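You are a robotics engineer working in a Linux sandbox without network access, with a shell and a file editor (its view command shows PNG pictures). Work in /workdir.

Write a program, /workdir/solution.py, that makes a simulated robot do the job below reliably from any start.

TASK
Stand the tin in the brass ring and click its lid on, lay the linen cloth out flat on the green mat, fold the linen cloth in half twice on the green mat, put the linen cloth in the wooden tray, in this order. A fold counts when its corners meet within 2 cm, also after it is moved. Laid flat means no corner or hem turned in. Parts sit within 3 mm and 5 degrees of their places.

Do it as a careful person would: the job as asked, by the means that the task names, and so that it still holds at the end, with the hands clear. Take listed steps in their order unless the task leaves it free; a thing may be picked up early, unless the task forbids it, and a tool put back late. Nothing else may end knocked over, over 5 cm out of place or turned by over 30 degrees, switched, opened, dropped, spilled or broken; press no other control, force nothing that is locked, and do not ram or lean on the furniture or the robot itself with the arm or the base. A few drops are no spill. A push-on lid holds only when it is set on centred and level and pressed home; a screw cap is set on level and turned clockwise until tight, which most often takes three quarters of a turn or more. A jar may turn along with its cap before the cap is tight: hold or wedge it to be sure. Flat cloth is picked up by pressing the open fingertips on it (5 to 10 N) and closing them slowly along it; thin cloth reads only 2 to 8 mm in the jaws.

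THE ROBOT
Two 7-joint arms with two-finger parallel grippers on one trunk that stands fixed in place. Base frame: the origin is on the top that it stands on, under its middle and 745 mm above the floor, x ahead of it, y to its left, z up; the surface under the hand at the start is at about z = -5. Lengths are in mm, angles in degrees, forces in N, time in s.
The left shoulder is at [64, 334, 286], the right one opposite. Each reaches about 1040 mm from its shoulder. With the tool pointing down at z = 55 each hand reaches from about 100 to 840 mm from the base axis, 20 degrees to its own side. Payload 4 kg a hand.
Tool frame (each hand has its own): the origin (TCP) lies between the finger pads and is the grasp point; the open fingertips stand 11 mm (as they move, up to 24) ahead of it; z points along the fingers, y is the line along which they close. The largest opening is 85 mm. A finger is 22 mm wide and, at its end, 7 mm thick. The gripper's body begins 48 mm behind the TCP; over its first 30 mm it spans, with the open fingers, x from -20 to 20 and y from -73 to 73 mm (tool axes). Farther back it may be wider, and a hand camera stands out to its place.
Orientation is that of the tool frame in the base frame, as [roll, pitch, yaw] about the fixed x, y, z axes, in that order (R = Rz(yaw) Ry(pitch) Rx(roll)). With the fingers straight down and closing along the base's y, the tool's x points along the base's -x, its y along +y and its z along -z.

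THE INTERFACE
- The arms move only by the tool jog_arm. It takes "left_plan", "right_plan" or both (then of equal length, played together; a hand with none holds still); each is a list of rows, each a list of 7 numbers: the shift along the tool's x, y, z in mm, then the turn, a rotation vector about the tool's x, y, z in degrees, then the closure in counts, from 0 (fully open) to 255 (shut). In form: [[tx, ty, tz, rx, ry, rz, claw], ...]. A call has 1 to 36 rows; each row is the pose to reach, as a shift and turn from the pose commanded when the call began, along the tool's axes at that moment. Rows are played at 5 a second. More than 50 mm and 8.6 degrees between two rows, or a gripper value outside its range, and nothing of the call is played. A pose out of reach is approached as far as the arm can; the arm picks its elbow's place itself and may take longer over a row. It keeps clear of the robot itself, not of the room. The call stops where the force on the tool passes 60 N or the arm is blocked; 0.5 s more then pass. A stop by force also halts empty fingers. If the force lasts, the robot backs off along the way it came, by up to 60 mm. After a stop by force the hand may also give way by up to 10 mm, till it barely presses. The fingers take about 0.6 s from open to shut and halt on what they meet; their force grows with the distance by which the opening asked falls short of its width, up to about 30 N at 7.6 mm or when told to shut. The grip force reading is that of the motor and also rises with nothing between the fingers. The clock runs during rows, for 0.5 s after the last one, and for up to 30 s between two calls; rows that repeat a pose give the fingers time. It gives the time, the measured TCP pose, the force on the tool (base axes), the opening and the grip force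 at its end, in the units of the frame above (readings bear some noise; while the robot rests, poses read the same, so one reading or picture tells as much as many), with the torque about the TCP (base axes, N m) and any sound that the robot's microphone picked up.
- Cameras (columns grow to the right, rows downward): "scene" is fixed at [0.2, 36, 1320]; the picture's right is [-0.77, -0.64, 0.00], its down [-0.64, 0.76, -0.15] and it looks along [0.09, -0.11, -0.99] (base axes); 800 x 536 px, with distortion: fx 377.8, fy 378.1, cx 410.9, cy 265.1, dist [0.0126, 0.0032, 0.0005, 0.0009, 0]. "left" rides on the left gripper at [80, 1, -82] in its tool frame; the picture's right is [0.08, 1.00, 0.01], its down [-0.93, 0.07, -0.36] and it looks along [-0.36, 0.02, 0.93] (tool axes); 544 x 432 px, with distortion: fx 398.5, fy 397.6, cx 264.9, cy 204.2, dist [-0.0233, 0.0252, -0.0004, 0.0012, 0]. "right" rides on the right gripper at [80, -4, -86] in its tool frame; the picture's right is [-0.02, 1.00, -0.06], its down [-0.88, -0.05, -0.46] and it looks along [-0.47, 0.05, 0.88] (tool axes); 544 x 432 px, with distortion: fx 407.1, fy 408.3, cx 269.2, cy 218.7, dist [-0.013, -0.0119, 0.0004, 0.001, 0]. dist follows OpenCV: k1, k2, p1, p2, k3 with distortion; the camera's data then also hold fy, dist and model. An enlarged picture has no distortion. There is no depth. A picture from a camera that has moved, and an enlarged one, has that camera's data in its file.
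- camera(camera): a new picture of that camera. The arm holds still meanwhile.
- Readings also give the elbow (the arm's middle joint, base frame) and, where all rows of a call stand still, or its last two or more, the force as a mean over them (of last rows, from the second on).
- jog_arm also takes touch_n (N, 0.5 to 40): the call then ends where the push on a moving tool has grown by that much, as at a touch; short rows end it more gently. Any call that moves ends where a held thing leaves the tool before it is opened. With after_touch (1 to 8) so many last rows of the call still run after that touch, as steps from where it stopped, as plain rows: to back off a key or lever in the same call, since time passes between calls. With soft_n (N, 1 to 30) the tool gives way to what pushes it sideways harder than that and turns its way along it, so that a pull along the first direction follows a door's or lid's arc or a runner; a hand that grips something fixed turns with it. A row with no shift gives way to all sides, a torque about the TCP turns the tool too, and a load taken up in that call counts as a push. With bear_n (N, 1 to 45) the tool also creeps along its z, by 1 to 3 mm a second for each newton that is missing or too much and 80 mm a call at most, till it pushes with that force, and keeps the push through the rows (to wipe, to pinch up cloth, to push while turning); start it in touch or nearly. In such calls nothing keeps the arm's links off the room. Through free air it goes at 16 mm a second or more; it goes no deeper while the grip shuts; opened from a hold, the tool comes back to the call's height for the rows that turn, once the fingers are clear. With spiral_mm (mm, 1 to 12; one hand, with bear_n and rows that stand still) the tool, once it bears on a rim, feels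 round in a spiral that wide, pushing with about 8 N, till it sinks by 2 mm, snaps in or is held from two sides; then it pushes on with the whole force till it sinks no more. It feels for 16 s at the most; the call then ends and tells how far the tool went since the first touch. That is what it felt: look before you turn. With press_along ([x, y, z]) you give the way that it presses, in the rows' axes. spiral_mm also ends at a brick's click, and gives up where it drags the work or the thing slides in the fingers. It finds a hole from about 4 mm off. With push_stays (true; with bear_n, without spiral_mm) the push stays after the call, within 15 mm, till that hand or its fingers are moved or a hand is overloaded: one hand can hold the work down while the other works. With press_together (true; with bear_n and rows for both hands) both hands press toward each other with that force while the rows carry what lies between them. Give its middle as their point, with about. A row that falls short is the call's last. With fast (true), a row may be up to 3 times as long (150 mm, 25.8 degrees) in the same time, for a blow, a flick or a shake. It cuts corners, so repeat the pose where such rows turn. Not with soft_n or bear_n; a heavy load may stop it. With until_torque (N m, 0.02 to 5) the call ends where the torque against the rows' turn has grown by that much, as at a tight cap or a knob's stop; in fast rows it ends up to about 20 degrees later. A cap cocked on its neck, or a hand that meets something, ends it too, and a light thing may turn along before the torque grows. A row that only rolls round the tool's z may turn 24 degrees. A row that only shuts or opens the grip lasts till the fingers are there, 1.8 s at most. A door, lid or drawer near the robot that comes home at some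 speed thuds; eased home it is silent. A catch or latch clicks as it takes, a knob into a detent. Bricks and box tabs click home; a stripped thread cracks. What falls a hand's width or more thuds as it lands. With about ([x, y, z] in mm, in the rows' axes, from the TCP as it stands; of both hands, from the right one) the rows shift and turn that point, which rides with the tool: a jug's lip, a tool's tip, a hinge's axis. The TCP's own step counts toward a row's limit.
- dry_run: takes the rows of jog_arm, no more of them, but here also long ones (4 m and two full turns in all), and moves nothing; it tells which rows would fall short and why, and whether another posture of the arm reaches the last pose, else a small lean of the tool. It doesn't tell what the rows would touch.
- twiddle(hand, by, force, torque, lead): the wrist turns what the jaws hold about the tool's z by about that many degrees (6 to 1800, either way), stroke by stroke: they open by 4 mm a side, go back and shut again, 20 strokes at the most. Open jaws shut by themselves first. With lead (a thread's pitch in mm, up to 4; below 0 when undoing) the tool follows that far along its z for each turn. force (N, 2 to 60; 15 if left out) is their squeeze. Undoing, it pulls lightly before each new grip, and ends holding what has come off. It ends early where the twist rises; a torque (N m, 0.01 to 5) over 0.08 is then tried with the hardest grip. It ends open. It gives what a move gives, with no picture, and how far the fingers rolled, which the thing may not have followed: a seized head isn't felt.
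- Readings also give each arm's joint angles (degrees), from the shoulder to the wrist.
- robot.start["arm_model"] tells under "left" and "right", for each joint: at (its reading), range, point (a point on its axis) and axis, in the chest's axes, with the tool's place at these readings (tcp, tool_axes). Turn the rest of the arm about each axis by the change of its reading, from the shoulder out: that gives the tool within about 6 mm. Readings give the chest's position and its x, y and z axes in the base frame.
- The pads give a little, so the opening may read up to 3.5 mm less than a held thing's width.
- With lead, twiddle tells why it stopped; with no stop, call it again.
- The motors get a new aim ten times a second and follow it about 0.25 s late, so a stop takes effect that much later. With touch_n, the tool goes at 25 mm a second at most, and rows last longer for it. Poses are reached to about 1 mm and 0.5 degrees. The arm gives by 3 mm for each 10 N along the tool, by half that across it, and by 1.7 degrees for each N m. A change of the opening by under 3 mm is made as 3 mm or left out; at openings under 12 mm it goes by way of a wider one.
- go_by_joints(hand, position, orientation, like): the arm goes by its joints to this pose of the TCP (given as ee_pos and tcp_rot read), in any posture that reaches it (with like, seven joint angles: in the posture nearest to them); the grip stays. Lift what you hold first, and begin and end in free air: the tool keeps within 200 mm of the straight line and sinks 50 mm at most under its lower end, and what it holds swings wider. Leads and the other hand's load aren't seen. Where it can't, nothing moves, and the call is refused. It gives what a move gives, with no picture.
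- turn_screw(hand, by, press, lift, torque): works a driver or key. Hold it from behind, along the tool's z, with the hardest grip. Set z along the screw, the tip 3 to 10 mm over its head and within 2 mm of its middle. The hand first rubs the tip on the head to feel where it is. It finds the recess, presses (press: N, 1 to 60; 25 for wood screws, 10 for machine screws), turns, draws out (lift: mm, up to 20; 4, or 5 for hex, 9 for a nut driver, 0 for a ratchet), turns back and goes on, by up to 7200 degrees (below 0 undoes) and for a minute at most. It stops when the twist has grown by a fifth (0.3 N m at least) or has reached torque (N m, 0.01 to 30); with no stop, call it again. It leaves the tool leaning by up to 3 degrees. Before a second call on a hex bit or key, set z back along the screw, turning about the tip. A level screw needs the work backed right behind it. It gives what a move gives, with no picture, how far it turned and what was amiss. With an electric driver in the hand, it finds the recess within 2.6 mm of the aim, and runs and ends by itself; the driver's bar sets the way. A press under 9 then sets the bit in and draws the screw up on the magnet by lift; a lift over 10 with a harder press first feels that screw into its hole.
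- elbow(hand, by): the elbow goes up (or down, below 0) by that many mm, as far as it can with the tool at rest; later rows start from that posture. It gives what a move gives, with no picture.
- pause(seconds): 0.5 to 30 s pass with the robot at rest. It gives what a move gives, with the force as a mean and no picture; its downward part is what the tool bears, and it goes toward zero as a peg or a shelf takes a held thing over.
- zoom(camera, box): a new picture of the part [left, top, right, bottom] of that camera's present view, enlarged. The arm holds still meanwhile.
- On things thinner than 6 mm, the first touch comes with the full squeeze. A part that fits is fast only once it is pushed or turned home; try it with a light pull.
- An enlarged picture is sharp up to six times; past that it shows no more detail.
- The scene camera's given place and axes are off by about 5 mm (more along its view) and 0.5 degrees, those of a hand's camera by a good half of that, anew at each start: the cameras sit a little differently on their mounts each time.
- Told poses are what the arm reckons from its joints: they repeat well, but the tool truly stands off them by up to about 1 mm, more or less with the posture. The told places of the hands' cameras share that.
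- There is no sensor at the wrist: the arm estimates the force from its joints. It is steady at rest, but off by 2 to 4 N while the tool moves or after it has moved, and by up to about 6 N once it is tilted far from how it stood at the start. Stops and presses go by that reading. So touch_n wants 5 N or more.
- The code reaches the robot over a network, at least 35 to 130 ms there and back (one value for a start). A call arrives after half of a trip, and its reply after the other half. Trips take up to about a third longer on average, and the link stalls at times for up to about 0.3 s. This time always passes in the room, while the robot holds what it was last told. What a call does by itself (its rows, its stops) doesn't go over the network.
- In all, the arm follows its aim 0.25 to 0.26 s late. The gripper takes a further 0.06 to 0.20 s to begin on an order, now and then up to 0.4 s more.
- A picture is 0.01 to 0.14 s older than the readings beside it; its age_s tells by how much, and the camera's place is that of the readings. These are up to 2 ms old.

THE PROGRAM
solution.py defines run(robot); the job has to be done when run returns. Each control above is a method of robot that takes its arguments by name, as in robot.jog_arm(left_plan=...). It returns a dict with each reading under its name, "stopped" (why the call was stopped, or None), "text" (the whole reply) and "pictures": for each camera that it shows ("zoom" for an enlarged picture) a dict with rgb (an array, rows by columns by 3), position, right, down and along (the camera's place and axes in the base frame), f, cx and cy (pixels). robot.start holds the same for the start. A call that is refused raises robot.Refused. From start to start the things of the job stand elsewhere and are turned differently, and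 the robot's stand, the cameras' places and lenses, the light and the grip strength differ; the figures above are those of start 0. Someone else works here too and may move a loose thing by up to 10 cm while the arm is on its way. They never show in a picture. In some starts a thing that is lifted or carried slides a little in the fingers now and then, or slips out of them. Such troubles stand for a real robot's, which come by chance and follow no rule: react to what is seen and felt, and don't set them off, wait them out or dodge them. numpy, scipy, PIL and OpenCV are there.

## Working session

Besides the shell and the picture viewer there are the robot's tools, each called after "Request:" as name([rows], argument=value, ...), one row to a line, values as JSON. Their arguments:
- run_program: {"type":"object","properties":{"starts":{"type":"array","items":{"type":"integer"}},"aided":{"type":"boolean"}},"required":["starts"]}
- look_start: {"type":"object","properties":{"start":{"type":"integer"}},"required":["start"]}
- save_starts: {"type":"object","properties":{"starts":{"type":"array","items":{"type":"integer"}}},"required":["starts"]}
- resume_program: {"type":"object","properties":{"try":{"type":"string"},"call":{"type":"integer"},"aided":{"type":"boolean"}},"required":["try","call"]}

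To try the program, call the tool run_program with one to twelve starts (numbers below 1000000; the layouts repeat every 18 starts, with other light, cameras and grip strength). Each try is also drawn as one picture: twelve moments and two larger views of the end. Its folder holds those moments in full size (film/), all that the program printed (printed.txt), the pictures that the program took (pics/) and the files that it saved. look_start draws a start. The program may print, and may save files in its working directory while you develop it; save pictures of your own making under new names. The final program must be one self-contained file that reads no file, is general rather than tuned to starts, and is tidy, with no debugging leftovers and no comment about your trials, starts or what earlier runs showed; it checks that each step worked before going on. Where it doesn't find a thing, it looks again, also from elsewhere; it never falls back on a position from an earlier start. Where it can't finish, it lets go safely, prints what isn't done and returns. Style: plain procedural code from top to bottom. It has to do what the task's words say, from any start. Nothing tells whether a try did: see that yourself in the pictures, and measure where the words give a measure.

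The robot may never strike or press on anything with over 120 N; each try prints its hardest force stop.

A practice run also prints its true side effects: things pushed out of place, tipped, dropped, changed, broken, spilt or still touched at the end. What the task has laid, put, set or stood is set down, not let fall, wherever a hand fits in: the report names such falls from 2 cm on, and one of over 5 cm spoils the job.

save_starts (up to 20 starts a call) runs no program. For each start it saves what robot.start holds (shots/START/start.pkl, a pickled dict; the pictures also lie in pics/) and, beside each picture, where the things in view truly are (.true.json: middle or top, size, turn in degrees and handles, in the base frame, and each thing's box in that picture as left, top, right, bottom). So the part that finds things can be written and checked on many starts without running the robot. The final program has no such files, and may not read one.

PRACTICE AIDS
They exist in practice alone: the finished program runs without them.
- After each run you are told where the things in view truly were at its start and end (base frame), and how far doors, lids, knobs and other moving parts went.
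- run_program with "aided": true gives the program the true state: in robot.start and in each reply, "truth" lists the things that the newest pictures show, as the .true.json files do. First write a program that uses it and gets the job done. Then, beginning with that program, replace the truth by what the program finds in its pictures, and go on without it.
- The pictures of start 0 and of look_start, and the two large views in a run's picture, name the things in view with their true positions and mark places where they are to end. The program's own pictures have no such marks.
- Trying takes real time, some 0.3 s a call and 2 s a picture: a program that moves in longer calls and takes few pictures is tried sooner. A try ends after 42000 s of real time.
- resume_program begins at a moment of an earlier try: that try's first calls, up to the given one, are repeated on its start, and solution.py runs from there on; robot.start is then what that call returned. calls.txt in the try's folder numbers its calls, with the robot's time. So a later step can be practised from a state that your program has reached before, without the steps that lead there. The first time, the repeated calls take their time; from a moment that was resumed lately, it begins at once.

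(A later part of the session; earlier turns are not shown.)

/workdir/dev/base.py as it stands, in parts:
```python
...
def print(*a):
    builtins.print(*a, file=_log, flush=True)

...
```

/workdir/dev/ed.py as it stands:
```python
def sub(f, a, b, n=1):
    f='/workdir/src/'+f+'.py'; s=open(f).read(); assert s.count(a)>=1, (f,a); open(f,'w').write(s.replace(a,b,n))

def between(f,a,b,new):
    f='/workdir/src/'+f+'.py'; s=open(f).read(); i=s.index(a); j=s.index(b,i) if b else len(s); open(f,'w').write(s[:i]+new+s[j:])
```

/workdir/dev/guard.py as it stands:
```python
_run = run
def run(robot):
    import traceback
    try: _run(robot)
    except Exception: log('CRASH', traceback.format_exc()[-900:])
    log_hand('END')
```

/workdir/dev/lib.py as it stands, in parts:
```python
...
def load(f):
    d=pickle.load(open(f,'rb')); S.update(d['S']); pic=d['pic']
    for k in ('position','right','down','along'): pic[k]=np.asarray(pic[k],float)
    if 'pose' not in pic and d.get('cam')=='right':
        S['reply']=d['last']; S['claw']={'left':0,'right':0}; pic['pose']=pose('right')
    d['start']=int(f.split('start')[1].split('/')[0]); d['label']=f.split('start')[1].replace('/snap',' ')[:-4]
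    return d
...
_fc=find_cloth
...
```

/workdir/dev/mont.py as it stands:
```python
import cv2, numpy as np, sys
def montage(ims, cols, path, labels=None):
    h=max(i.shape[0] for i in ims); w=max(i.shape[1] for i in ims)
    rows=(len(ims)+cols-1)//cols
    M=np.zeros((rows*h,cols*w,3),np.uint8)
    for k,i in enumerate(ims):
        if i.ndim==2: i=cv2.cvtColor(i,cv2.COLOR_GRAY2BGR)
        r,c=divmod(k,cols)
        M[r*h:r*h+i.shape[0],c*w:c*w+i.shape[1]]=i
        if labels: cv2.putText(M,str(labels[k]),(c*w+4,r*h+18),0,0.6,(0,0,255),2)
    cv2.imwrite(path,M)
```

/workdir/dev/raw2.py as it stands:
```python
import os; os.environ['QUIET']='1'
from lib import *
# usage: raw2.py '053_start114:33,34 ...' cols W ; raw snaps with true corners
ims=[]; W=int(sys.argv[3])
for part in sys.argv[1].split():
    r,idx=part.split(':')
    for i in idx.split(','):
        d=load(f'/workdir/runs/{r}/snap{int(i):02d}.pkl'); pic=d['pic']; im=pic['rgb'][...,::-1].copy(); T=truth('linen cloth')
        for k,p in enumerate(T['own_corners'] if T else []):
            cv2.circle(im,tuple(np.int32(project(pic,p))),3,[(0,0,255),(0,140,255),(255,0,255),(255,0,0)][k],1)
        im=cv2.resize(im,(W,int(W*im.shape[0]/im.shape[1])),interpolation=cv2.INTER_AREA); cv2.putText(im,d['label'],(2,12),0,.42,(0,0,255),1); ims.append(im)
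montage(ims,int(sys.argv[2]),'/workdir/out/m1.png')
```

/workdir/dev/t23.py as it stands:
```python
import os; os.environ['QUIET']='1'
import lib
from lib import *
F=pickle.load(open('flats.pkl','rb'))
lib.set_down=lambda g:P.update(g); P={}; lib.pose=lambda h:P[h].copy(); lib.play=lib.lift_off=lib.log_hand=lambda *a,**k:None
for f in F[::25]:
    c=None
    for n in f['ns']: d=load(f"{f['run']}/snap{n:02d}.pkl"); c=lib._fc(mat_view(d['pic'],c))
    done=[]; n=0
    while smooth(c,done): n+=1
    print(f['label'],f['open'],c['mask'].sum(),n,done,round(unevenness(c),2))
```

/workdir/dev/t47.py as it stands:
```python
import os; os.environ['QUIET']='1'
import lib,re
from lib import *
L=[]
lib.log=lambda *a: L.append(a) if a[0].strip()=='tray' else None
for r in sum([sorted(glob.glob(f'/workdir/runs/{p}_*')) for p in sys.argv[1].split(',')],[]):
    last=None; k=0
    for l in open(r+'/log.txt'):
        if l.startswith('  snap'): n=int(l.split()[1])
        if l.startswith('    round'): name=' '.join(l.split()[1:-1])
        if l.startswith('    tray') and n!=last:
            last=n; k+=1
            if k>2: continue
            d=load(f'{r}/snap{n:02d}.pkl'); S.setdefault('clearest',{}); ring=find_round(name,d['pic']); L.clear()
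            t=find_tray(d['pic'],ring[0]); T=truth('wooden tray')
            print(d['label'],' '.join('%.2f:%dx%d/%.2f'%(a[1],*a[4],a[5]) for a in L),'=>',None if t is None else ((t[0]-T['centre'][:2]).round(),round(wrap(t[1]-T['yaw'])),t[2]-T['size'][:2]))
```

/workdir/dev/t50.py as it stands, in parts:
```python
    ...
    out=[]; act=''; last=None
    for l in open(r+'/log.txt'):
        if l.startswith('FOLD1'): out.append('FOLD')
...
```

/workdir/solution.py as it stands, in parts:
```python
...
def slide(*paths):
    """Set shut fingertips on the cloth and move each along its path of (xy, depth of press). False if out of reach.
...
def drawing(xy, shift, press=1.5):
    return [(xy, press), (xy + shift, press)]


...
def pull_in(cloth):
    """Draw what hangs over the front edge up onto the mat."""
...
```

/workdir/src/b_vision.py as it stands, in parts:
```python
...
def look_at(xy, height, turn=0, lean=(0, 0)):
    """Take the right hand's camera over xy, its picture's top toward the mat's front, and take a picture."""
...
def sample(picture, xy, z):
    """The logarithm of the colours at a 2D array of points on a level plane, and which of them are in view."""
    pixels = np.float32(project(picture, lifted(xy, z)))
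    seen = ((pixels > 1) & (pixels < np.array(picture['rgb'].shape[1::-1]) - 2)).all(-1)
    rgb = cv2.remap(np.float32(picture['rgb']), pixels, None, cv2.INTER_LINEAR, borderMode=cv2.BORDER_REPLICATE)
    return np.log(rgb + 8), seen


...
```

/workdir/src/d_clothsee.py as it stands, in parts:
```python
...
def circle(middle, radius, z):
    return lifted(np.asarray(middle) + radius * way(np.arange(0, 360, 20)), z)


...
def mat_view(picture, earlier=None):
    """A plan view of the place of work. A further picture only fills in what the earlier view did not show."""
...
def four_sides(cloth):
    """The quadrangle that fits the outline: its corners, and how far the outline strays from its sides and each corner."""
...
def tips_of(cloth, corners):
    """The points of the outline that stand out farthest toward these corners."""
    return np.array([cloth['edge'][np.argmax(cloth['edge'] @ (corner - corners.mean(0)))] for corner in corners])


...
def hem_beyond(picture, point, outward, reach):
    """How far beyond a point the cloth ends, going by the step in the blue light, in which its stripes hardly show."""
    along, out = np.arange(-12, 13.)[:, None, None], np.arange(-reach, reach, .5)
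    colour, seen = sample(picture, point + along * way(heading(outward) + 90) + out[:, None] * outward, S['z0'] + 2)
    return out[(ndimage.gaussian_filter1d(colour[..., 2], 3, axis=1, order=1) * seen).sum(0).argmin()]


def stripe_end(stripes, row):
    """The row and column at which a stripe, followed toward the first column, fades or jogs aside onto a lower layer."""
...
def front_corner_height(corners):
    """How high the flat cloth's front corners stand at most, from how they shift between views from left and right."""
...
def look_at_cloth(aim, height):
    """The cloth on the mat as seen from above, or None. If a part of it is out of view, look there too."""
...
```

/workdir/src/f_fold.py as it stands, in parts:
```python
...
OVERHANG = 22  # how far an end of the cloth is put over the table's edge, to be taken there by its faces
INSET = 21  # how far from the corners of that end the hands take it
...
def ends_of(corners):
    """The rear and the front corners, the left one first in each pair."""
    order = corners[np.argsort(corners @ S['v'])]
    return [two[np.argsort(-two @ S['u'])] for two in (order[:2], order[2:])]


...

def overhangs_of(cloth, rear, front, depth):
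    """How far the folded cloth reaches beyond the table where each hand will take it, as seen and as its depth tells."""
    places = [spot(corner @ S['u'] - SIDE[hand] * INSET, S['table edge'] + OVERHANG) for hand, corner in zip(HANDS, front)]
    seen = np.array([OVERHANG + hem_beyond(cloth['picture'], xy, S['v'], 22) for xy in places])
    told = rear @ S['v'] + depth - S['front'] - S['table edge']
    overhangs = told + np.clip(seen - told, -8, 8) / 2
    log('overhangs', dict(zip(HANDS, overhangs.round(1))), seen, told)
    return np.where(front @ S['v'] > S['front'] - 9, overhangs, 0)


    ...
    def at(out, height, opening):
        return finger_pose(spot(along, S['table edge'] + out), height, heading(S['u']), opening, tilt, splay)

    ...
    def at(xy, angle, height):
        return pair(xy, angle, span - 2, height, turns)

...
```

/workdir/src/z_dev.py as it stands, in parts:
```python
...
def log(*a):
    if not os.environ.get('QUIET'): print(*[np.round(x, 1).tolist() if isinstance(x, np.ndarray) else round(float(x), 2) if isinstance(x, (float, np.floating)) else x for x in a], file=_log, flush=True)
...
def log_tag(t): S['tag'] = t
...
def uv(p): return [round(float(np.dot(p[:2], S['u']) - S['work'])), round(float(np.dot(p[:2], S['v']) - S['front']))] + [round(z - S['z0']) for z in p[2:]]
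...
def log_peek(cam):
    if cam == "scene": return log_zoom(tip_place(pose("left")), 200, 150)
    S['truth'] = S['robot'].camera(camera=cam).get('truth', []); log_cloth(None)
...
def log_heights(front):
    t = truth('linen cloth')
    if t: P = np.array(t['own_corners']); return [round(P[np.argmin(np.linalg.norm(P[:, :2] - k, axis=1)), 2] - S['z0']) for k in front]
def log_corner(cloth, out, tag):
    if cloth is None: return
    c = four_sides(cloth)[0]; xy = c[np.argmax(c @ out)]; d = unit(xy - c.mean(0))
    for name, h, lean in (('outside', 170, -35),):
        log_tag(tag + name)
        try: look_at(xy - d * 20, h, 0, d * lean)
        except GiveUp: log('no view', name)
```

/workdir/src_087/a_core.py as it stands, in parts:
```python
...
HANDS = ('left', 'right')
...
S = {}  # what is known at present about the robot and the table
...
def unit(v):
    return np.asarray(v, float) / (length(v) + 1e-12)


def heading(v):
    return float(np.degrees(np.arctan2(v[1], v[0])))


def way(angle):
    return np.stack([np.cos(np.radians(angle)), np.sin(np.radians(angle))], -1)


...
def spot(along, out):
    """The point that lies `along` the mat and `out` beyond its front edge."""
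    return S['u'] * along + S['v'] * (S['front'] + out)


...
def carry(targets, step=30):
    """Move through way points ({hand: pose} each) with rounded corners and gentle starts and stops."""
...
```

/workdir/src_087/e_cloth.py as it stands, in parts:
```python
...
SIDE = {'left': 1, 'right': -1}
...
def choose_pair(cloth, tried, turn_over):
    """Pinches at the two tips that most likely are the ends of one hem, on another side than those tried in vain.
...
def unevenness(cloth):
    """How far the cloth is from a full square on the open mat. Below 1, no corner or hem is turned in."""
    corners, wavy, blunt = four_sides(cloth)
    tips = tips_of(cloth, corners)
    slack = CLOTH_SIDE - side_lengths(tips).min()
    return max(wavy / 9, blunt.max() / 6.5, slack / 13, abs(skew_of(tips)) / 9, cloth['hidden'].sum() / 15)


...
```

View /workdir/out/m1.png

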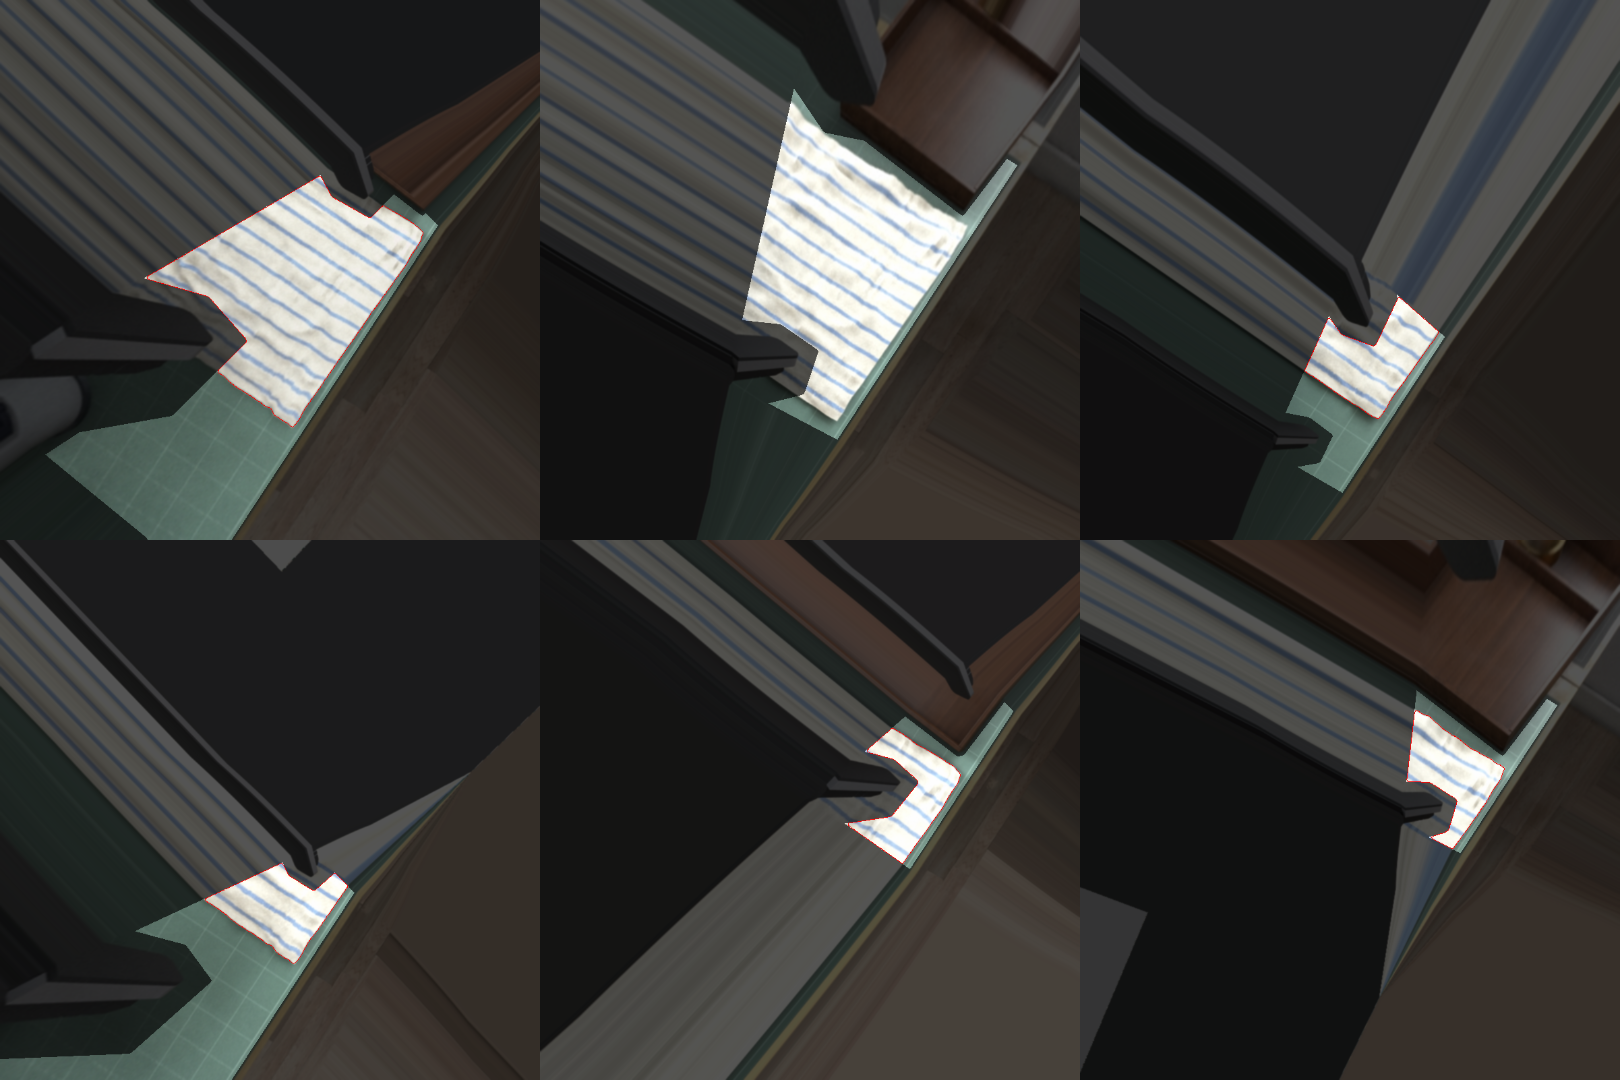

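```bash
cd /workdir/dev && cat > e35.py <<'E'
from ed import sub, between
between('d_clothsee','def hem_beyond(','def stripe_end(','''def hem_beyond(picture, point, outward, width):
    """How far beyond a point the cloth ends, going by the step in the blue light, in which its stripes hardly show."""
    along, out = np.linspace(-width / 2, width / 2, 25)[:, None, None], np.arange(-22, 22, .5)
    colour, seen = sample(picture, point + along * way(heading(outward) + 90) + out[:, None] * outward, S['z0'] + 2)
    return out[(ndimage.gaussian_filter1d(np.exp(1.5 * colour[..., 2]), 3, axis=1, order=1) * seen).sum(0).argmin()]


''')
between('d_clothsee','def front_corner_height(','def look_at_cloth(','''def front_corner_height(cloth):
    """How high the flat cloth's front corners stand at most, from how they shift between views from left and right."""
    tips = tips_of(cloth, four_sides(cloth)[0])
    front = tips[np.argsort(tips @ S['v'])[2:]] - S['v'] * 5
    log_tag('slant')
    shots = [look_at(front.mean(0) - S['v'] * 5, 300, lean=S['u'] * slant) for slant in (30, -30)]
    heights = []
    for xy in front:
        outward = unit(xy - front.mean(0))
        shifts = [hem_beyond(shot, xy, outward, 4) for shot in shots]
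        slopes = [(xy - shot['position'][:2]) @ outward / (shot['position'][2] - S['z0']) for shot in shots]
        heights.append(2 + (shifts[0] - shifts[1]) / (slopes[0] - slopes[1]))
    log('NOTE', 'heights', np.array(heights), log_heights(front))
    return max(heights)


''')
sub('f_fold',"xy, S['v'], 22)","xy, S['v'], 24)")
E
python3 e35.py; cat > t51.py <<'E'
import lib,re
from lib import *
R='/workdir/runs/089_start206/snap%02d.pkl'
c=lib._fc(mat_view(load(R%2)['pic'],lib._fc(mat_view(load(R%1)['pic']))))
P=[load(R%n)['pic'] for n in (3,4)]
lib.look_at=lambda *a,**k:P.pop(0)
front_corner_height(c)
os.environ['QUIET']='1'
# the overhang readings, old against new
for r in sorted(glob.glob('/workdir/runs/087*')+glob.glob('/workdir/runs/079*')):
    for l in open(r+'/log.txt'):
        if l.startswith('  snap'): n=int(l.split()[1])
        if l.startswith('overhangs'):
            old=eval(l[l.index('} [')+2:l.index('] [')+1]); d=load(f'{r}/snap{n:02d}.pkl'); c=lib._fc(mat_view(d['pic'])); rear,front=ends_of(four_sides(c)[0])
            places = [spot(corner @ S['u'] - SIDE[hand] * INSET, S['table edge'] + OVERHANG) for hand, corner in zip(HANDS, front)]
            print(np.array([OVERHANG + hem_beyond(c['picture'], xy, S['v'], 24) for xy in places])-old,end='')
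E
python3 t51.py
```

```text
NOTE heights [11.7, 11.7] [2, 9]
[ 0.  -0.5][-0.5 -0.5][0. 0.][ 0.  -0.5][-0.5  0. ][-0.5  0. ][0. 0.][-0.5  0. ][0. 0.][0. 0.][0. 0.][0. 0.][0. 0.][-0.5 -0.5][-0.5  0. ][ 0.  -0.5][0.  1.5][-0.5 -0.5][-0.5  0. ][-0.5  0. ][0. 0.][ 0.  -0.5][0. 0.][-0.5 -0.5][0. 0.][-0.5  0. ][0. 0.][-0.5  0. ][-0.5  0. ][0. 0.][ 0.  -0.5][5.5 2. ][-19.   0.][-0.5 -0.5][-0.5  0. ][0. 0.][-0.5  0. ][0. 0.][0. 0.][-0.5 -0.5][0. 0.][0. 0.][0. 0.][-0.5 -0.5][-0.5  0. ][ 0.  -0.5][0. 0.][0. 0.][0. 0.]
```

```bash
cd /workdir/dev && cat > t52.py <<'E'
import lib,re
from lib import *
R='/workdir/runs/089_start206/snap%02d.pkl'
c=lib._fc(mat_view(load(R%2)['pic'],lib._fc(mat_view(load(R%1)['pic']))))
P=[load(R%n)['pic'] for n in (3,4)]
tips = tips_of(c, four_sides(c)[0]); front = tips[np.argsort(tips @ S['v'])[2:]] - S['v'] * 5
ims=[]
for xy in front:
    o=unit(xy-front.mean(0)); print(uv(xy),[hem_beyond(p,xy,o,4) for p in P])
    for p in P:
        t=np.arange(-30,30,.15); col,_=sample(p,xy+t[None,:,None]*o-t[:,None,None]*S['v'],S['z0']+2); im=np.uint8(np.exp(col)-8)[...,::-1].copy()
        cv2.circle(im,(200+int(hem_beyond(p,xy,o,4)/.15),200),3,(0,0,255),1); ims.append(im)
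montage(ims,4,'/workdir/out/m1.png')
E
python3 t52.py
```

```text
[168, -22] [np.float64(8.5), np.float64(-2.5)]
[-171, -18] [np.float64(0.0), np.float64(11.0)]
```

View /workdir/out/m1.png

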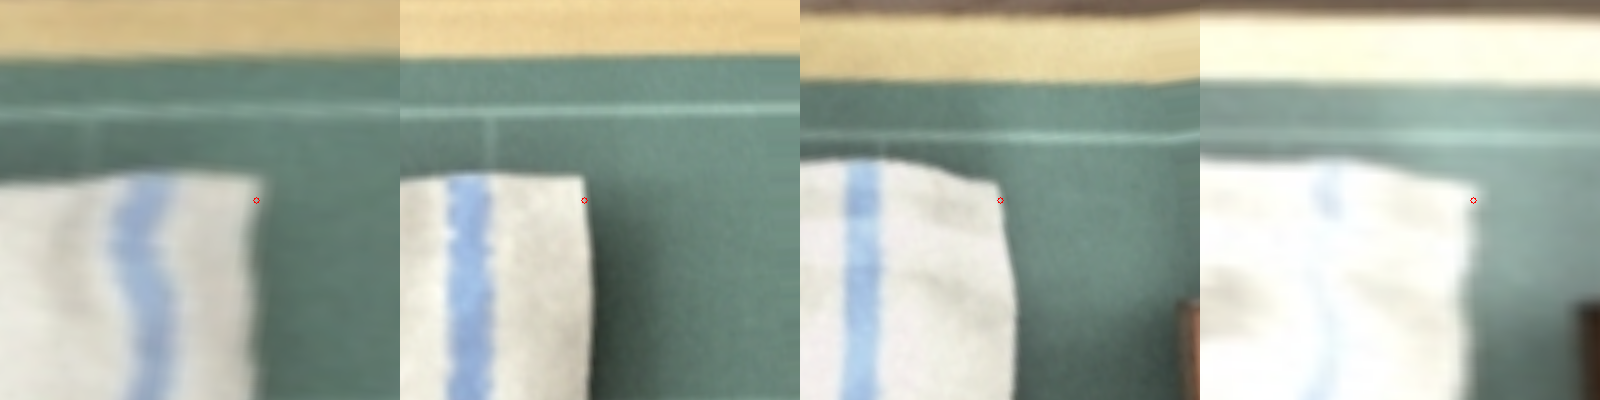

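```bash
cd /workdir/dev && cat > e36.py <<'E'
from ed import sub, between
sub('d_clothsee',"np.exp(1.5 * colour[..., 2])","np.exp(colour[..., 2])")
sub('d_clothsee',"heights.append(2 + (shifts","heights.append((shifts")
sub('e_cloth','''            if unevenness(cloth) < min(1 + nearly_flat / 12, 1.6):
                corners = four_sides(cloth)[0]
''','''            allowed = min(1 + nearly_flat / 12, 1.6)
            if area > 104000 and unevenness(cloth) >= allowed: front_corner_height(cloth)  # dev
            kinked = unevenness(cloth) < allowed and front_corner_height(cloth) > 8.5 * allowed
            if unevenness(cloth) < allowed and not kinked:
                corners = four_sides(cloth)[0]
''')
sub('e_cloth','''            goals, by_hem, side = choose_pair(cloth, tried, turn_over)
''','''            if kinked: log('NOTE kinked')  # dev
            goals, by_hem, side = choose_pair(cloth, tried + [heading(S['v']), heading(-S['v'])] * kinked, turn_over)
''')
sub('e_cloth','''    If a corner stays tucked under, the cloth is turned over, so that the corner can be stroked out.
''','''    If a corner stays tucked under, the cloth is turned over, so that the corner can be stroked out. If a front corner
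    is kinked upward, it would be turned in by the first fold, so the cloth is taken by a side to bring it to the rear.
''')
sub('f_fold',"    log_corner(cloth, S['u'] - S['v'], 'two')\n","")
sub('f_fold',"    log_corner(cloth, S['u'] + S['v'], 'tray')\n","")
sub('f_fold',"""    carry([at(rest + (air - rest) * t, across""","""    log('AT air'); log_peek('right')
    carry([at(rest + (air - rest) * t, across""")
sub('e_cloth',"* kinked, turn_over)","* int(kinked), turn_over)")
E
python3 e36.py; python3 t51.py; grep -n "bay\b" ../runs/055_start132/log.txt ../runs/053_start132/log.txt 2>/dev/null | head -3; python3 t47.py 055 | grep 132; python3 raw2.py '055_start132:7,21' 2 544
```

```text
NOTE heights [9.7, 9.7] [2, 9]
[ 0.  -0.5][ 0.  -0.5][0. 0.][0. 0.][-0.5  0. ][0. 0.][0. 0.][-0.5  0. ][0. 0.][0. 0.][0. 0.][0. 0.][0. 0.][ 0.  -0.5][0. 0.][ 0.  -0.5][0.  1.5][-0.5 -0.5][-0.5  0. ][0. 0.][0. 0.][ 0.  -0.5][0. 0.][0. 0.][0. 0.][-0.5  0. ][0. 0.][-0.5  0. ][-0.5  0. ][0. 0.][ 0.  -0.5][5.5 2. ][-19.   0.][0. 0.][-0.5  0. ][0. 0.][-0.5  0. ][0. 0.][0. 0.][0. 0.][0. 0.][0. 0.][0. 0.][-0.5 -0.5][-0.5  0. ][ 0.  -0.5][0. 0.][0. 0.][0. 0.]../runs/055_start132/log.txt:23:bay [709.3, -257.9] 140.5 [211.6, 214.0] {'name': 'wooden tray', 'top': [714.0, -254.0, -2.0], 'size': [215.0, 221.0], 'yaw': 138.0}
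../runs/055_start132/log.txt:75:bay [710.4, -259.4] 138.0 [216.1, 210.0] {'name': 'wooden tray', 'top': [714.0, -254.0, -2.0], 'size': [215.0, 221.0], 'yaw': 138.0}
../runs/055_start132/log.txt:414:bay [710.7, -259.8] 138.0 [215.9, 209.0] {'name': 'wooden tray', 'top': [714.0, -254.0, -2.0], 'size': [215.0, 221.0], 'yaw': 138.0}
132 07 0.16:306x227/0.52 => (array([-2., -4.]), 2, array([-1., -8.]))
132 21 0.16:306x223/0.50 0.12:304x221/0.52 0.09:304x221/0.54 0.07:303x221/0.54 0.20:308x227/0.49 => None
```

View /workdir/out/m1.png

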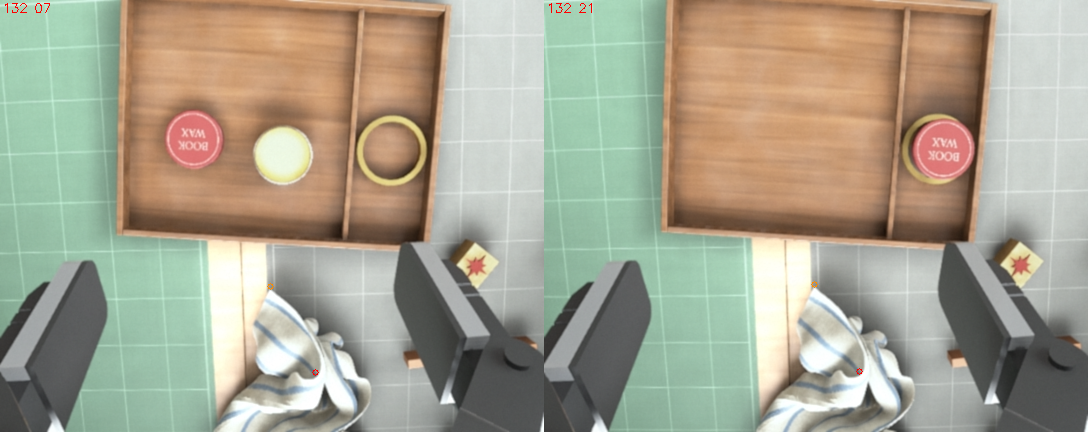

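```bash
cd /workdir/dev && cat > e37.py <<'E'
from ed import sub, between
sub('c_tin',"look_at(S['ring'] + S['u'] * 105, height, turn)","look_at(S['ring'] + S['u'] * 105 + S['v'] * 15, height, turn)")
sub('e_cloth','''            if overhanging > 110:
                pull_in(cloth)
                continue
''','''            if overhanging > 110 and pull_in(cloth):
                continue
''')
sub('e_cloth','''    slide(*(drawing(xy, -110''','''    return slide(*(drawing(xy, -110''')
sub('e_cloth','up onto the mat."""','up onto the mat. False if it is out of reach."""')
E
python3 e37.py; python3 t23.py | tail -3; cd ..; cat src/*.py dev/guard.py > solution.py && python3 -m py_compile solution.py && cp -r src src_090
```

```text
125 56 0.93 106800 2 [[2, 5], [0, 5], [2, 7], [6, 3], [6, 1]] 2.5
132 73 0.95 111899 7 [[4, 1], [0, 3], [6, 1], [2, 7], [6, 3], 'square', 'square', 'square'] 3.02
142 61 0.94 108270 6 [[0, 3], [6, 3], [2, 5], [4, 1], [0, 5], [4, 7], [2, 7]] 2.38
```

Request:
run_program(starts=[202,210,211,212,213,214,215,216,217,218,219,221], aided=true)

```text
start 202: the program ran to its end; ended at 3140 s after 1222 calls; force stops 0; side effects: none; picture: runs/090_start202/film.png
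truly, at the start (base frame, mm): wooden tray middle [644.0, -445.0, 6.0], turned 128.0 degrees; wax tin middle [623.0, -469.0, 16.0], turned 128.0 degrees; tin lid middle [576.0, -392.0, 6.0], turned 128.0 degrees; linen cloth middle [450.0, -635.0, 16.0], its own corners [[475.0, -615.0, -6.0], [486.0, -520.0, 1.0], [343.0, -680.0, -6.0], [489.0, -713.0, -6.0]], 25% lying open; green mat top [128.0, -130.0, -6.0], turned 129.0 degrees; wooden tray top [619.0, -413.0, 0.0], turned 128.0 degrees; letter i block middle [558.0, -634.0, 5.0], turned 102.0 degrees; star block middle [663.0, -690.0, 4.0], turned 137.0 degrees; metal furniture bar middle [517.0, -777.0, 4.0], turned 118.0 degrees; wooden reglet middle [627.0, -799.0, 4.0], turned 130.0 degrees
truly, at the end (base frame, mm): wooden tray middle [649.0, -437.0, 6.0], turned 125.0 degrees; wax tin middle [697.0, -543.0, 16.0], turned 129.0 degrees; tin lid middle [697.0, -543.0, 28.0], turned 125.0 degrees; linen cloth middle [631.0, -395.0, 4.0], its own corners [[660.0, -291.0, 9.0], [656.0, -286.0, 0.0], [657.0, -286.0, 3.0], [662.0, -287.0, 3.0]], 26% lying open; green mat top [128.0, -130.0, -6.0], turned 129.0 degrees; wooden tray top [626.0, -404.0, 0.0], turned 125.0 degrees; letter i block middle [558.0, -634.0, 5.0], turned 102.0 degrees; star block middle [663.0, -690.0, 4.0], turned 137.0 degrees; metal furniture bar middle [517.0, -777.0, 4.0], turned 118.0 degrees; wooden reglet middle [627.0, -799.0, 4.0], turned 130.0 degrees; spring quoin middle [460.0, -862.0, 10.0], turned 130.0 degrees; letter b block middle [720.0, -819.0, 5.0], turned 104.0 degrees

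start 210: the program ran to its end; ended at 1982 s after 827 calls; force stops 0; side effects: none; picture: runs/090_start210/film.png
truly, at the start (base frame, mm): wooden tray middle [540.0, -444.0, 5.0], turned 124.0 degrees; wax tin middle [518.0, -465.0, 14.0], turned 124.0 degrees; tin lid middle [478.0, -388.0, 5.0], turned 124.0 degrees; linen cloth middle [331.0, -637.0, 13.0], its own corners [[353.0, -601.0, -6.0], [351.0, -508.0, 10.0], [254.0, -707.0, 6.0], [360.0, -739.0, -6.0]], 28% lying open; wooden tray top [518.0, -412.0, -1.0], turned 124.0 degrees; letter i block middle [470.0, -654.0, 5.0], turned 130.0 degrees; metal furniture bar middle [431.0, -726.0, 3.0], turned 118.0 degrees; star block middle [573.0, -693.0, 6.0], turned 163.0 degrees; wooden reglet middle [504.0, -770.0, 3.0], turned 115.0 degrees
truly, at the end (base frame, mm): wooden tray middle [540.0, -444.0, 5.0], turned 124.0 degrees; wax tin middle [583.0, -544.0, 14.0], turned 124.0 degrees; tin lid middle [583.0, -544.0, 26.0], turned 124.0 degrees; linen cloth middle [525.0, -406.0, 4.0], its own corners [[545.0, -292.0, 5.0], [543.0, -300.0, 6.0], [543.0, -300.0, 2.0], [554.0, -301.0, 5.0]], 25% lying open; green mat top [35.0, -116.0, -7.0], turned 128.0 degrees; wooden tray top [518.0, -412.0, -1.0], turned 124.0 degrees; letter i block middle [470.0, -654.0, 5.0], turned 130.0 degrees; star block middle [573.0, -693.0, 6.0], turned 163.0 degrees; metal furniture bar middle [431.0, -726.0, 3.0], turned 118.0 degrees; wooden reglet middle [504.0, -770.0, 3.0], turned 115.0 degrees; letter b block middle [584.0, -816.0, 5.0], turned 138.0 degrees; spring quoin middle [419.0, -870.0, 10.0], turned 138.0 degrees
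truly, parts that move: third window handle turns from 0 (shut) to 90 (open) degrees: 0 at the start, 0 to 0 on the way, 0 at the end

start 211: the program ran to its end; ended at 3637 s after 1485 calls; force stops 0; side effects: linen is still touched; picture: runs/090_start211/film.png
truly, at the start (base frame, mm): wooden tray middle [533.0, -450.0, 11.0], turned 120.0 degrees; wax tin middle [508.0, -470.0, 21.0], turned 120.0 degrees; tin lid middle [472.0, -388.0, 11.0], turned 120.0 degrees; linen cloth middle [267.0, -613.0, 18.0], its own corners [[292.0, -585.0, -1.0], [297.0, -495.0, 13.0], [195.0, -688.0, -1.0], [305.0, -673.0, -1.0]], 26% lying open; green mat top [61.0, -109.0, -1.0], turned 123.0 degrees; wooden tray top [512.0, -415.0, 5.0], turned 120.0 degrees; letter i block middle [490.0, -692.0, 10.0], turned 132.0 degrees; star block middle [572.0, -707.0, 10.0], turned 111.0 degrees; wooden reglet middle [451.0, -752.0, 8.0], turned 112.0 degrees
truly, at the end (base frame, mm): wooden tray middle [530.0, -449.0, 11.0], turned 119.0 degrees; wax tin middle [567.0, -559.0, 21.0], turned 120.0 degrees; tin lid middle [567.0, -559.0, 33.0], turned 119.0 degrees; linen cloth middle [282.0, -189.0, 2.0], its own corners [[327.0, 26.0, 1.0], [112.0, -93.0, 0.0], [276.0, -382.0, 0.0], [495.0, -241.0, -1.0]], 79% lying open; wooden tray top [510.0, -413.0, 5.0], turned 119.0 degrees; letter i block middle [490.0, -692.0, 10.0], turned 132.0 degrees; wooden reglet middle [451.0, -752.0, 8.0], turned 112.0 degrees; star block middle [572.0, -707.0, 10.0], turned 111.0 degrees

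start 212: the program ran to its end; ended at 2638 s after 1042 calls; force stops 0; side effects: none; picture: runs/090_start212/film.png
truly, at the start (base frame, mm): wooden tray middle [628.0, -475.0, 7.0], turned 128.0 degrees; wax tin middle [609.0, -502.0, 17.0], turned 128.0 degrees; tin lid middle [561.0, -424.0, 7.0], turned 128.0 degrees; linen cloth middle [424.0, -641.0, 14.0], its own corners [[449.0, -617.0, -5.0], [435.0, -523.0, 13.0], [332.0, -717.0, -5.0], [484.0, -691.0, -5.0]], 27% lying open; green mat top [120.0, -165.0, -6.0], turned 129.0 degrees; wooden tray top [603.0, -443.0, 1.0], turned 128.0 degrees; letter i block middle [538.0, -673.0, 5.0], turned 84.0 degrees
truly, at the end (base frame, mm): wooden tray middle [629.0, -475.0, 7.0], turned 128.0 degrees; wax tin middle [683.0, -579.0, 17.0], turned 133.0 degrees; tin lid middle [683.0, -579.0, 30.0], turned 129.0 degrees; linen cloth middle [611.0, -438.0, 4.0], its own corners [[621.0, -328.0, 8.0], [622.0, -334.0, 7.0], [624.0, -329.0, 1.0], [626.0, -327.0, 8.0]], 24% lying open; wooden tray top [603.0, -443.0, 1.0], turned 128.0 degrees; letter i block middle [538.0, -673.0, 5.0], turned 84.0 degrees; wooden reglet middle [556.0, -779.0, 4.0], turned 129.0 degrees; star block middle [679.0, -723.0, 7.0], turned 141.0 degrees; spring quoin middle [439.0, -847.0, 11.0], turned -180.0 degrees; metal furniture bar middle [533.0, -862.0, 5.0], turned 114.0 degrees

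start 213: the program ran to its end; ended at 1525 s after 614 calls; force stops 0; side effects: none; picture: runs/090_start213/film.png
truly, at the start (base frame, mm): wooden tray middle [689.0, -278.0, 6.0], turned 140.0 degrees; wax tin middle [674.0, -304.0, 15.0], turned 140.0 degrees; tin lid middle [615.0, -241.0, 6.0], turned 140.0 degrees; linen cloth middle [447.0, -466.0, 15.0], its own corners [[473.0, -452.0, -5.0], [467.0, -355.0, -5.0], [338.0, -500.0, -5.0], [482.0, -579.0, -5.0]], 28% lying open; green mat top [127.0, -68.0, -6.0], turned 138.0 degrees; wooden tray top [660.0, -253.0, 0.0], turned 140.0 degrees; letter i block middle [668.0, -491.0, 6.0], turned 109.0 degrees; wooden reglet middle [663.0, -578.0, 5.0], turned 124.0 degrees
truly, at the end (base frame, mm): wooden tray middle [692.0, -273.0, 6.0], turned 140.0 degrees; wax tin middle [763.0, -358.0, 15.0], turned 156.0 degrees; tin lid middle [763.0, -358.0, 27.0], turned 139.0 degrees; linen cloth middle [667.0, -237.0, 3.0], its own corners [[664.0, -137.0, 8.0], [658.0, -126.0, 1.0], [660.0, -123.0, 2.0], [652.0, -126.0, 1.0]], 26% lying open; green mat top [127.0, -68.0, -6.0], turned 138.0 degrees; wooden tray top [662.0, -248.0, 0.0], turned 140.0 degrees; letter i block middle [668.0, -491.0, 6.0], turned 109.0 degrees; wooden reglet middle [663.0, -578.0, 5.0], turned 124.0 degrees; star block middle [744.0, -535.0, 5.0], turned 113.0 degrees; spring quoin middle [591.0, -729.0, 10.0], turned 157.0 degrees; metal furniture bar middle [677.0, -705.0, 4.0], turned 110.0 degrees; letter b block middle [824.0, -578.0, 5.0], turned 149.0 degrees

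start 214: the program ran to its end; ended at 1972 s after 803 calls; force stops 0; side effects: none; picture: runs/090_start214/film.png
truly, at the start (base frame, mm): wooden tray middle [658.0, -556.0, 3.0], turned 125.0 degrees; wax tin middle [636.0, -577.0, 12.0], turned 125.0 degrees; tin lid middle [595.0, -501.0, 3.0], turned 125.0 degrees; linen cloth middle [443.0, -681.0, 11.0], its own corners [[457.0, -765.0, -7.0], [475.0, -554.0, -9.0], [439.0, -618.0, -9.0], [463.0, -734.0, -9.0]], 25% lying open; green mat top [127.0, -156.0, -9.0], turned 125.0 degrees; wooden tray top [636.0, -524.0, -3.0], turned 125.0 degrees; letter i block middle [528.0, -686.0, 2.0], turned 136.0 degrees; spring quoin middle [408.0, -848.0, 8.0], turned 72.0 degrees; metal furniture bar middle [493.0, -852.0, 1.0], turned 120.0 degrees; star block middle [592.0, -784.0, 3.0], turned 109.0 degrees; wooden reglet middle [553.0, -828.0, 0.0], turned 112.0 degrees; letter b block middle [661.0, -817.0, 2.0], turned 145.0 degrees
truly, at the end (base frame, mm): wooden tray middle [658.0, -556.0, 3.0], turned 125.0 degrees; wax tin middle [703.0, -656.0, 12.0], turned 125.0 degrees; tin lid middle [703.0, -656.0, 24.0], turned 125.0 degrees; linen cloth middle [641.0, -517.0, 1.0], its own corners [[654.0, -409.0, 5.0], [657.0, -410.0, 7.0], [661.0, -410.0, 0.0], [660.0, -408.0, 9.0]], 26% lying open; green mat top [127.0, -156.0, -9.0], turned 125.0 degrees; wooden tray top [636.0, -524.0, -3.0], turned 125.0 degrees; letter i block middle [528.0, -678.0, 2.0], turned 116.0 degrees; star block middle [592.0, -784.0, 3.0], turned 109.0 degrees; wooden reglet middle [553.0, -828.0, 0.0], turned 112.0 degrees; metal furniture bar middle [493.0, -852.0, 1.0], turned 120.0 degrees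; letter b block middle [661.0, -817.0, 2.0], turned 145.0 degrees

start 215: the program ran to its end; ended at 4323 s after 1740 calls; force stops 0; side effects: linen is still touched; picture: runs/090_start215/film.png
truly, at the start (base frame, mm): wooden tray middle [558.0, -339.0, 8.0], turned 97.0 degrees; wax tin middle [530.0, -347.0, 16.0], turned 97.0 degrees; tin lid middle [529.0, -266.0, 8.0], turned 97.0 degrees; linen cloth middle [250.0, -366.0, 13.0], its own corners [[288.0, -373.0, -3.0], [365.0, -292.0, 9.0], [125.0, -330.0, -3.0], [171.0, -448.0, -3.0]], 29% lying open; green mat top [240.0, 153.0, -4.0], turned 102.0 degrees; wooden tray top [553.0, -303.0, 2.0], turned 97.0 degrees; letter i block middle [409.0, -547.0, 8.0], turned 110.0 degrees; star block middle [501.0, -634.0, 8.0], turned 142.0 degrees; metal furniture bar middle [311.0, -607.0, 6.0], turned 95.0 degrees; wooden reglet middle [385.0, -665.0, 6.0], turned 86.0 degrees; letter b block middle [437.0, -705.0, 7.0], turned 108.0 degrees; spring quoin middle [230.0, -630.0, 12.0], turned 75.0 degrees
truly, at the end (base frame, mm): wooden tray middle [558.0, -339.0, 8.0], turned 97.0 degrees; wax tin middle [552.0, -443.0, 16.0], turned 98.0 degrees; tin lid middle [552.0, -443.0, 27.0], turned 97.0 degrees; linen cloth middle [362.0, -9.0, 2.0], its own corners [[390.0, -177.0, 11.0], [346.0, 122.0, 2.0], [427.0, 186.0, -3.0], [526.0, -120.0, 5.0]], 61% lying open; green mat top [240.0, 153.0, -4.0], turned 102.0 degrees; wooden tray top [553.0, -303.0, 2.0], turned 97.0 degrees; letter i block middle [409.0, -547.0, 8.0], turned 110.0 degrees; metal furniture bar middle [311.0, -607.0, 6.0], turned 95.0 degrees

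start 216: the program ran to its end; ended at 1800 s after 724 calls; force stops 0; side effects: none; picture: runs/090_start216/film.png
truly, at the start (base frame, mm): wooden tray middle [666.0, -292.0, 7.0], turned 144.0 degrees; wax tin middle [653.0, -318.0, 16.0], turned 144.0 degrees; tin lid middle [590.0, -261.0, 7.0], turned 144.0 degrees; linen cloth middle [444.0, -433.0, 14.0], its own corners [[457.0, -403.0, -5.0], [445.0, -303.0, 8.0], [365.0, -499.0, -5.0], [478.0, -511.0, -5.0]], 28% lying open; green mat top [101.0, -75.0, -5.0], turned 139.0 degrees; wooden tray top [635.0, -269.0, 1.0], turned 144.0 degrees; spring quoin middle [606.0, -728.0, 12.0], turned 87.0 degrees; metal furniture bar middle [660.0, -664.0, 6.0], turned 141.0 degrees; wooden reglet middle [666.0, -614.0, 6.0], turned 139.0 degrees; letter i block middle [655.0, -537.0, 6.0], turned 164.0 degrees; star block middle [728.0, -530.0, 6.0], turned 172.0 degrees
truly, at the end (base frame, mm): wooden tray middle [667.0, -291.0, 7.0], turned 144.0 degrees; wax tin middle [741.0, -369.0, 16.0], turned 143.0 degrees; tin lid middle [741.0, -369.0, 27.0], turned 144.0 degrees; linen cloth middle [639.0, -261.0, 3.0], its own corners [[618.0, -153.0, 2.0], [620.0, -152.0, 3.0], [622.0, -144.0, 4.0], [628.0, -152.0, 12.0]], 26% lying open; green mat top [101.0, -75.0, -5.0], turned 139.0 degrees; wooden tray top [636.0, -269.0, 1.0], turned 144.0 degrees; letter i block middle [655.0, -537.0, 6.0], turned 164.0 degrees; wooden reglet middle [666.0, -614.0, 6.0], turned 139.0 degrees; star block middle [728.0, -530.0, 6.0], turned 172.0 degrees; metal furniture bar middle [660.0, -664.0, 6.0], turned 141.0 degrees; spring quoin middle [606.0, -728.0, 12.0], turned 87.0 degrees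; letter b block middle [808.0, -588.0, 6.0], turned 155.0 degrees

start 217: the program ran to its end; ended at 1087 s after 447 calls; force stops 0; side effects: none; picture: runs/090_start217/film.png
truly, at the start (base frame, mm): wooden tray middle [588.0, -295.0, 5.0], turned 134.0 degrees; wax tin middle [569.0, -322.0, 15.0], turned 134.0 degrees; tin lid middle [515.0, -250.0, 5.0], turned 134.0 degrees; linen cloth middle [436.0, -510.0, 15.0], its own corners [[452.0, -484.0, -7.0], [451.0, -386.0, -3.0], [346.0, -565.0, -7.0], [467.0, -601.0, 3.0]], 27% lying open; green mat top [59.0, -36.0, -7.0], turned 134.0 degrees; wooden tray top [559.0, -265.0, -1.0], turned 134.0 degrees; metal furniture bar middle [499.0, -657.0, 3.0], turned 127.0 degrees; spring quoin middle [434.0, -676.0, 10.0], turned 157.0 degrees; letter i block middle [555.0, -537.0, 4.0], turned 110.0 degrees; wooden reglet middle [590.0, -638.0, 3.0], turned 151.0 degrees; star block middle [653.0, -540.0, 3.0], turned 112.0 degrees; letter b block middle [705.0, -620.0, 4.0], turned 158.0 degrees; type chase middle [703.0, -791.0, 5.0], turned 146.0 degrees
truly, at the end (base frame, mm): wooden tray middle [588.0, -295.0, 5.0], turned 134.0 degrees; wax tin middle [653.0, -392.0, 15.0], turned 134.0 degrees; tin lid middle [653.0, -392.0, 27.0], turned 134.0 degrees; linen cloth middle [565.0, -261.0, 1.0], its own corners [[567.0, -152.0, -1.0], [562.0, -166.0, 21.0], [563.0, -146.0, 1.0], [570.0, -149.0, 0.0]], 25% lying open; green mat top [59.0, -36.0, -7.0], turned 134.0 degrees; wooden tray top [560.0, -266.0, -1.0], turned 134.0 degrees; letter i block middle [555.0, -537.0, 4.0], turned 110.0 degrees; metal furniture bar middle [499.0, -657.0, 3.0], turned 127.0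 degrees; star block middle [653.0, -540.0, 3.0], turned 112.0 degrees; wooden reglet middle [590.0, -638.0, 3.0], turned 151.0 degrees; spring quoin middle [434.0, -676.0, 10.0], turned 157.0 degrees; letter b block middle [705.0, -620.0, 4.0], turned 158.0 degrees; type chase middle [703.0, -791.0, 5.0], turned 146.0 degrees

start 218: the program ran to its end; ended at 3485 s after 1417 calls; force stops 0; side effects: none; picture: runs/090_start218/film.png
truly, at the start (base frame, mm): wooden tray middle [629.0, -328.0, 6.0], turned 125.0 degrees; wax tin middle [607.0, -351.0, 16.0], turned 125.0 degrees; tin lid middle [564.0, -272.0, 6.0], turned 125.0 degrees; linen cloth middle [490.0, -532.0, 14.0], its own corners [[518.0, -520.0, -6.0], [517.0, -413.0, 9.0], [377.0, -574.0, -6.0], [512.0, -599.0, -6.0]], 25% lying open; green mat top [139.0, -99.0, -7.0], turned 132.0 degrees; wooden tray top [605.0, -294.0, 0.0], turned 125.0 degrees; metal furniture bar middle [547.0, -702.0, 4.0], turned 148.0 degrees; letter i block middle [626.0, -632.0, 4.0], turned 113.0 degrees
truly, at the end (base frame, mm): wooden tray middle [629.0, -328.0, 6.0], turned 125.0 degrees; wax tin middle [679.0, -433.0, 16.0], turned 125.0 degrees; tin lid middle [679.0, -433.0, 28.0], turned 126.0 degrees; linen cloth middle [339.0, -101.0, -5.0], its own corners [[111.0, -79.0, -3.0], [304.0, 87.0, -6.0], [525.0, -152.0, -6.0], [329.0, -332.0, -2.0]], 89% lying open; green mat top [139.0, -99.0, -7.0], turned 132.0 degrees; wooden tray top [606.0, -294.0, 0.0], turned 125.0 degrees

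start 219: the program ran to its end; ended at 3348 s after 1340 calls; force stops 0; side effects: linen is still touched; picture: runs/090_start219/film.png
truly, at the start (base frame, mm): wooden tray middle [683.0, -161.0, 8.0], turned 149.0 degrees; wax tin middle [672.0, -189.0, 17.0], turned 149.0 degrees; tin lid middle [604.0, -136.0, 8.0], turned 149.0 degrees; linen cloth middle [493.0, -361.0, 17.0], its own corners [[508.0, -340.0, -4.0], [500.0, -236.0, 10.0], [395.0, -400.0, -4.0], [558.0, -458.0, -4.0]], 27% lying open; green mat top [123.0, -26.0, -4.0], turned 145.0 degrees; wooden tray top [650.0, -141.0, 2.0], turned 149.0 degrees; letter i block middle [726.0, -385.0, 7.0], turned 137.0 degrees; wooden reglet middle [724.0, -490.0, 5.0], turned 164.0 degrees; star block middle [781.0, -446.0, 7.0], turned 145.0 degrees
truly, at the end (base frame, mm): wooden tray middle [683.0, -161.0, 8.0], turned 149.0 degrees; wax tin middle [764.0, -234.0, 17.0], turned 149.0 degrees; tin lid middle [764.0, -234.0, 29.0], turned 149.0 degrees; linen cloth middle [352.0, -6.0, -2.0], its own corners [[584.0, 33.0, -4.0], [392.0, -239.0, 4.0], [119.0, -43.0, 2.0], [314.0, 220.0, 11.0]], 98% lying open; green mat top [123.0, -26.0, -4.0], turned 145.0 degrees; wooden tray top [650.0, -141.0, 2.0], turned 149.0 degrees; washer middle [67.0, -146.0, -364.0], turned -35.0 degrees; pillar nut middle [17.0, -111.0, -365.0], turned -35.0 degrees; washer middle [110.0, -176.0, -364.0], turned -35.0 degrees; pillar nut middle [-30.0, -78.0, -365.0], turned -35.0 degrees

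start 221: the program ran to its end; ended at 996 s after 414 calls; force stops 0; side effects: none; picture: runs/090_start221/film.png
truly, at the start (base frame, mm): wooden tray middle [606.0, -463.0, 4.0], turned 131.0 degrees; wax tin middle [588.0, -484.0, 12.0], turned 131.0 degrees; tin lid middle [543.0, -418.0, 4.0], turned 131.0 degrees; linen cloth middle [386.0, -655.0, 11.0], its own corners [[420.0, -635.0, -7.0], [411.0, -532.0, 19.0], [271.0, -677.0, -7.0], [414.0, -756.0, -7.0]], 27% lying open; green mat top [107.0, -165.0, -7.0], turned 130.0 degrees; wooden tray top [583.0, -435.0, -1.0], turned 131.0 degrees; letter i block middle [561.0, -643.0, 5.0], turned 159.0 degrees; wooden reglet middle [545.0, -732.0, 3.0], turned 156.0 degrees; star block middle [664.0, -702.0, 5.0], turned 172.0 degrees
truly, at the end (base frame, mm): wooden tray middle [607.0, -462.0, 4.0], turned 131.0 degrees; wax tin middle [658.0, -551.0, 12.0], turned 127.0 degrees; tin lid middle [658.0, -551.0, 23.0], turned 131.0 degrees; linen cloth middle [576.0, -430.0, 0.0], its own corners [[596.0, -325.0, 2.0], [595.0, -322.0, -1.0], [593.0, -319.0, 0.0], [597.0, -319.0, 0.0]], 26% lying open; green mat top [107.0, -165.0, -7.0], turned 130.0 degrees; wooden tray top [584.0, -435.0, -1.0], turned 131.0 degrees; letter i block middle [561.0, -643.0, 5.0], turned 159.0 degrees; wooden reglet middle [545.0, -732.0, 3.0], turned 156.0 degrees; star block middle [664.0, -702.0, 5.0], turned 172.0 degrees; metal furniture bar middle [556.0, -835.0, 3.0], turned 139.0 degrees; letter b block middle [696.0, -769.0, 5.0], turned 106.0 degrees; spring quoin middle [537.0, -893.0, 11.0], turned 145.0 degrees
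```

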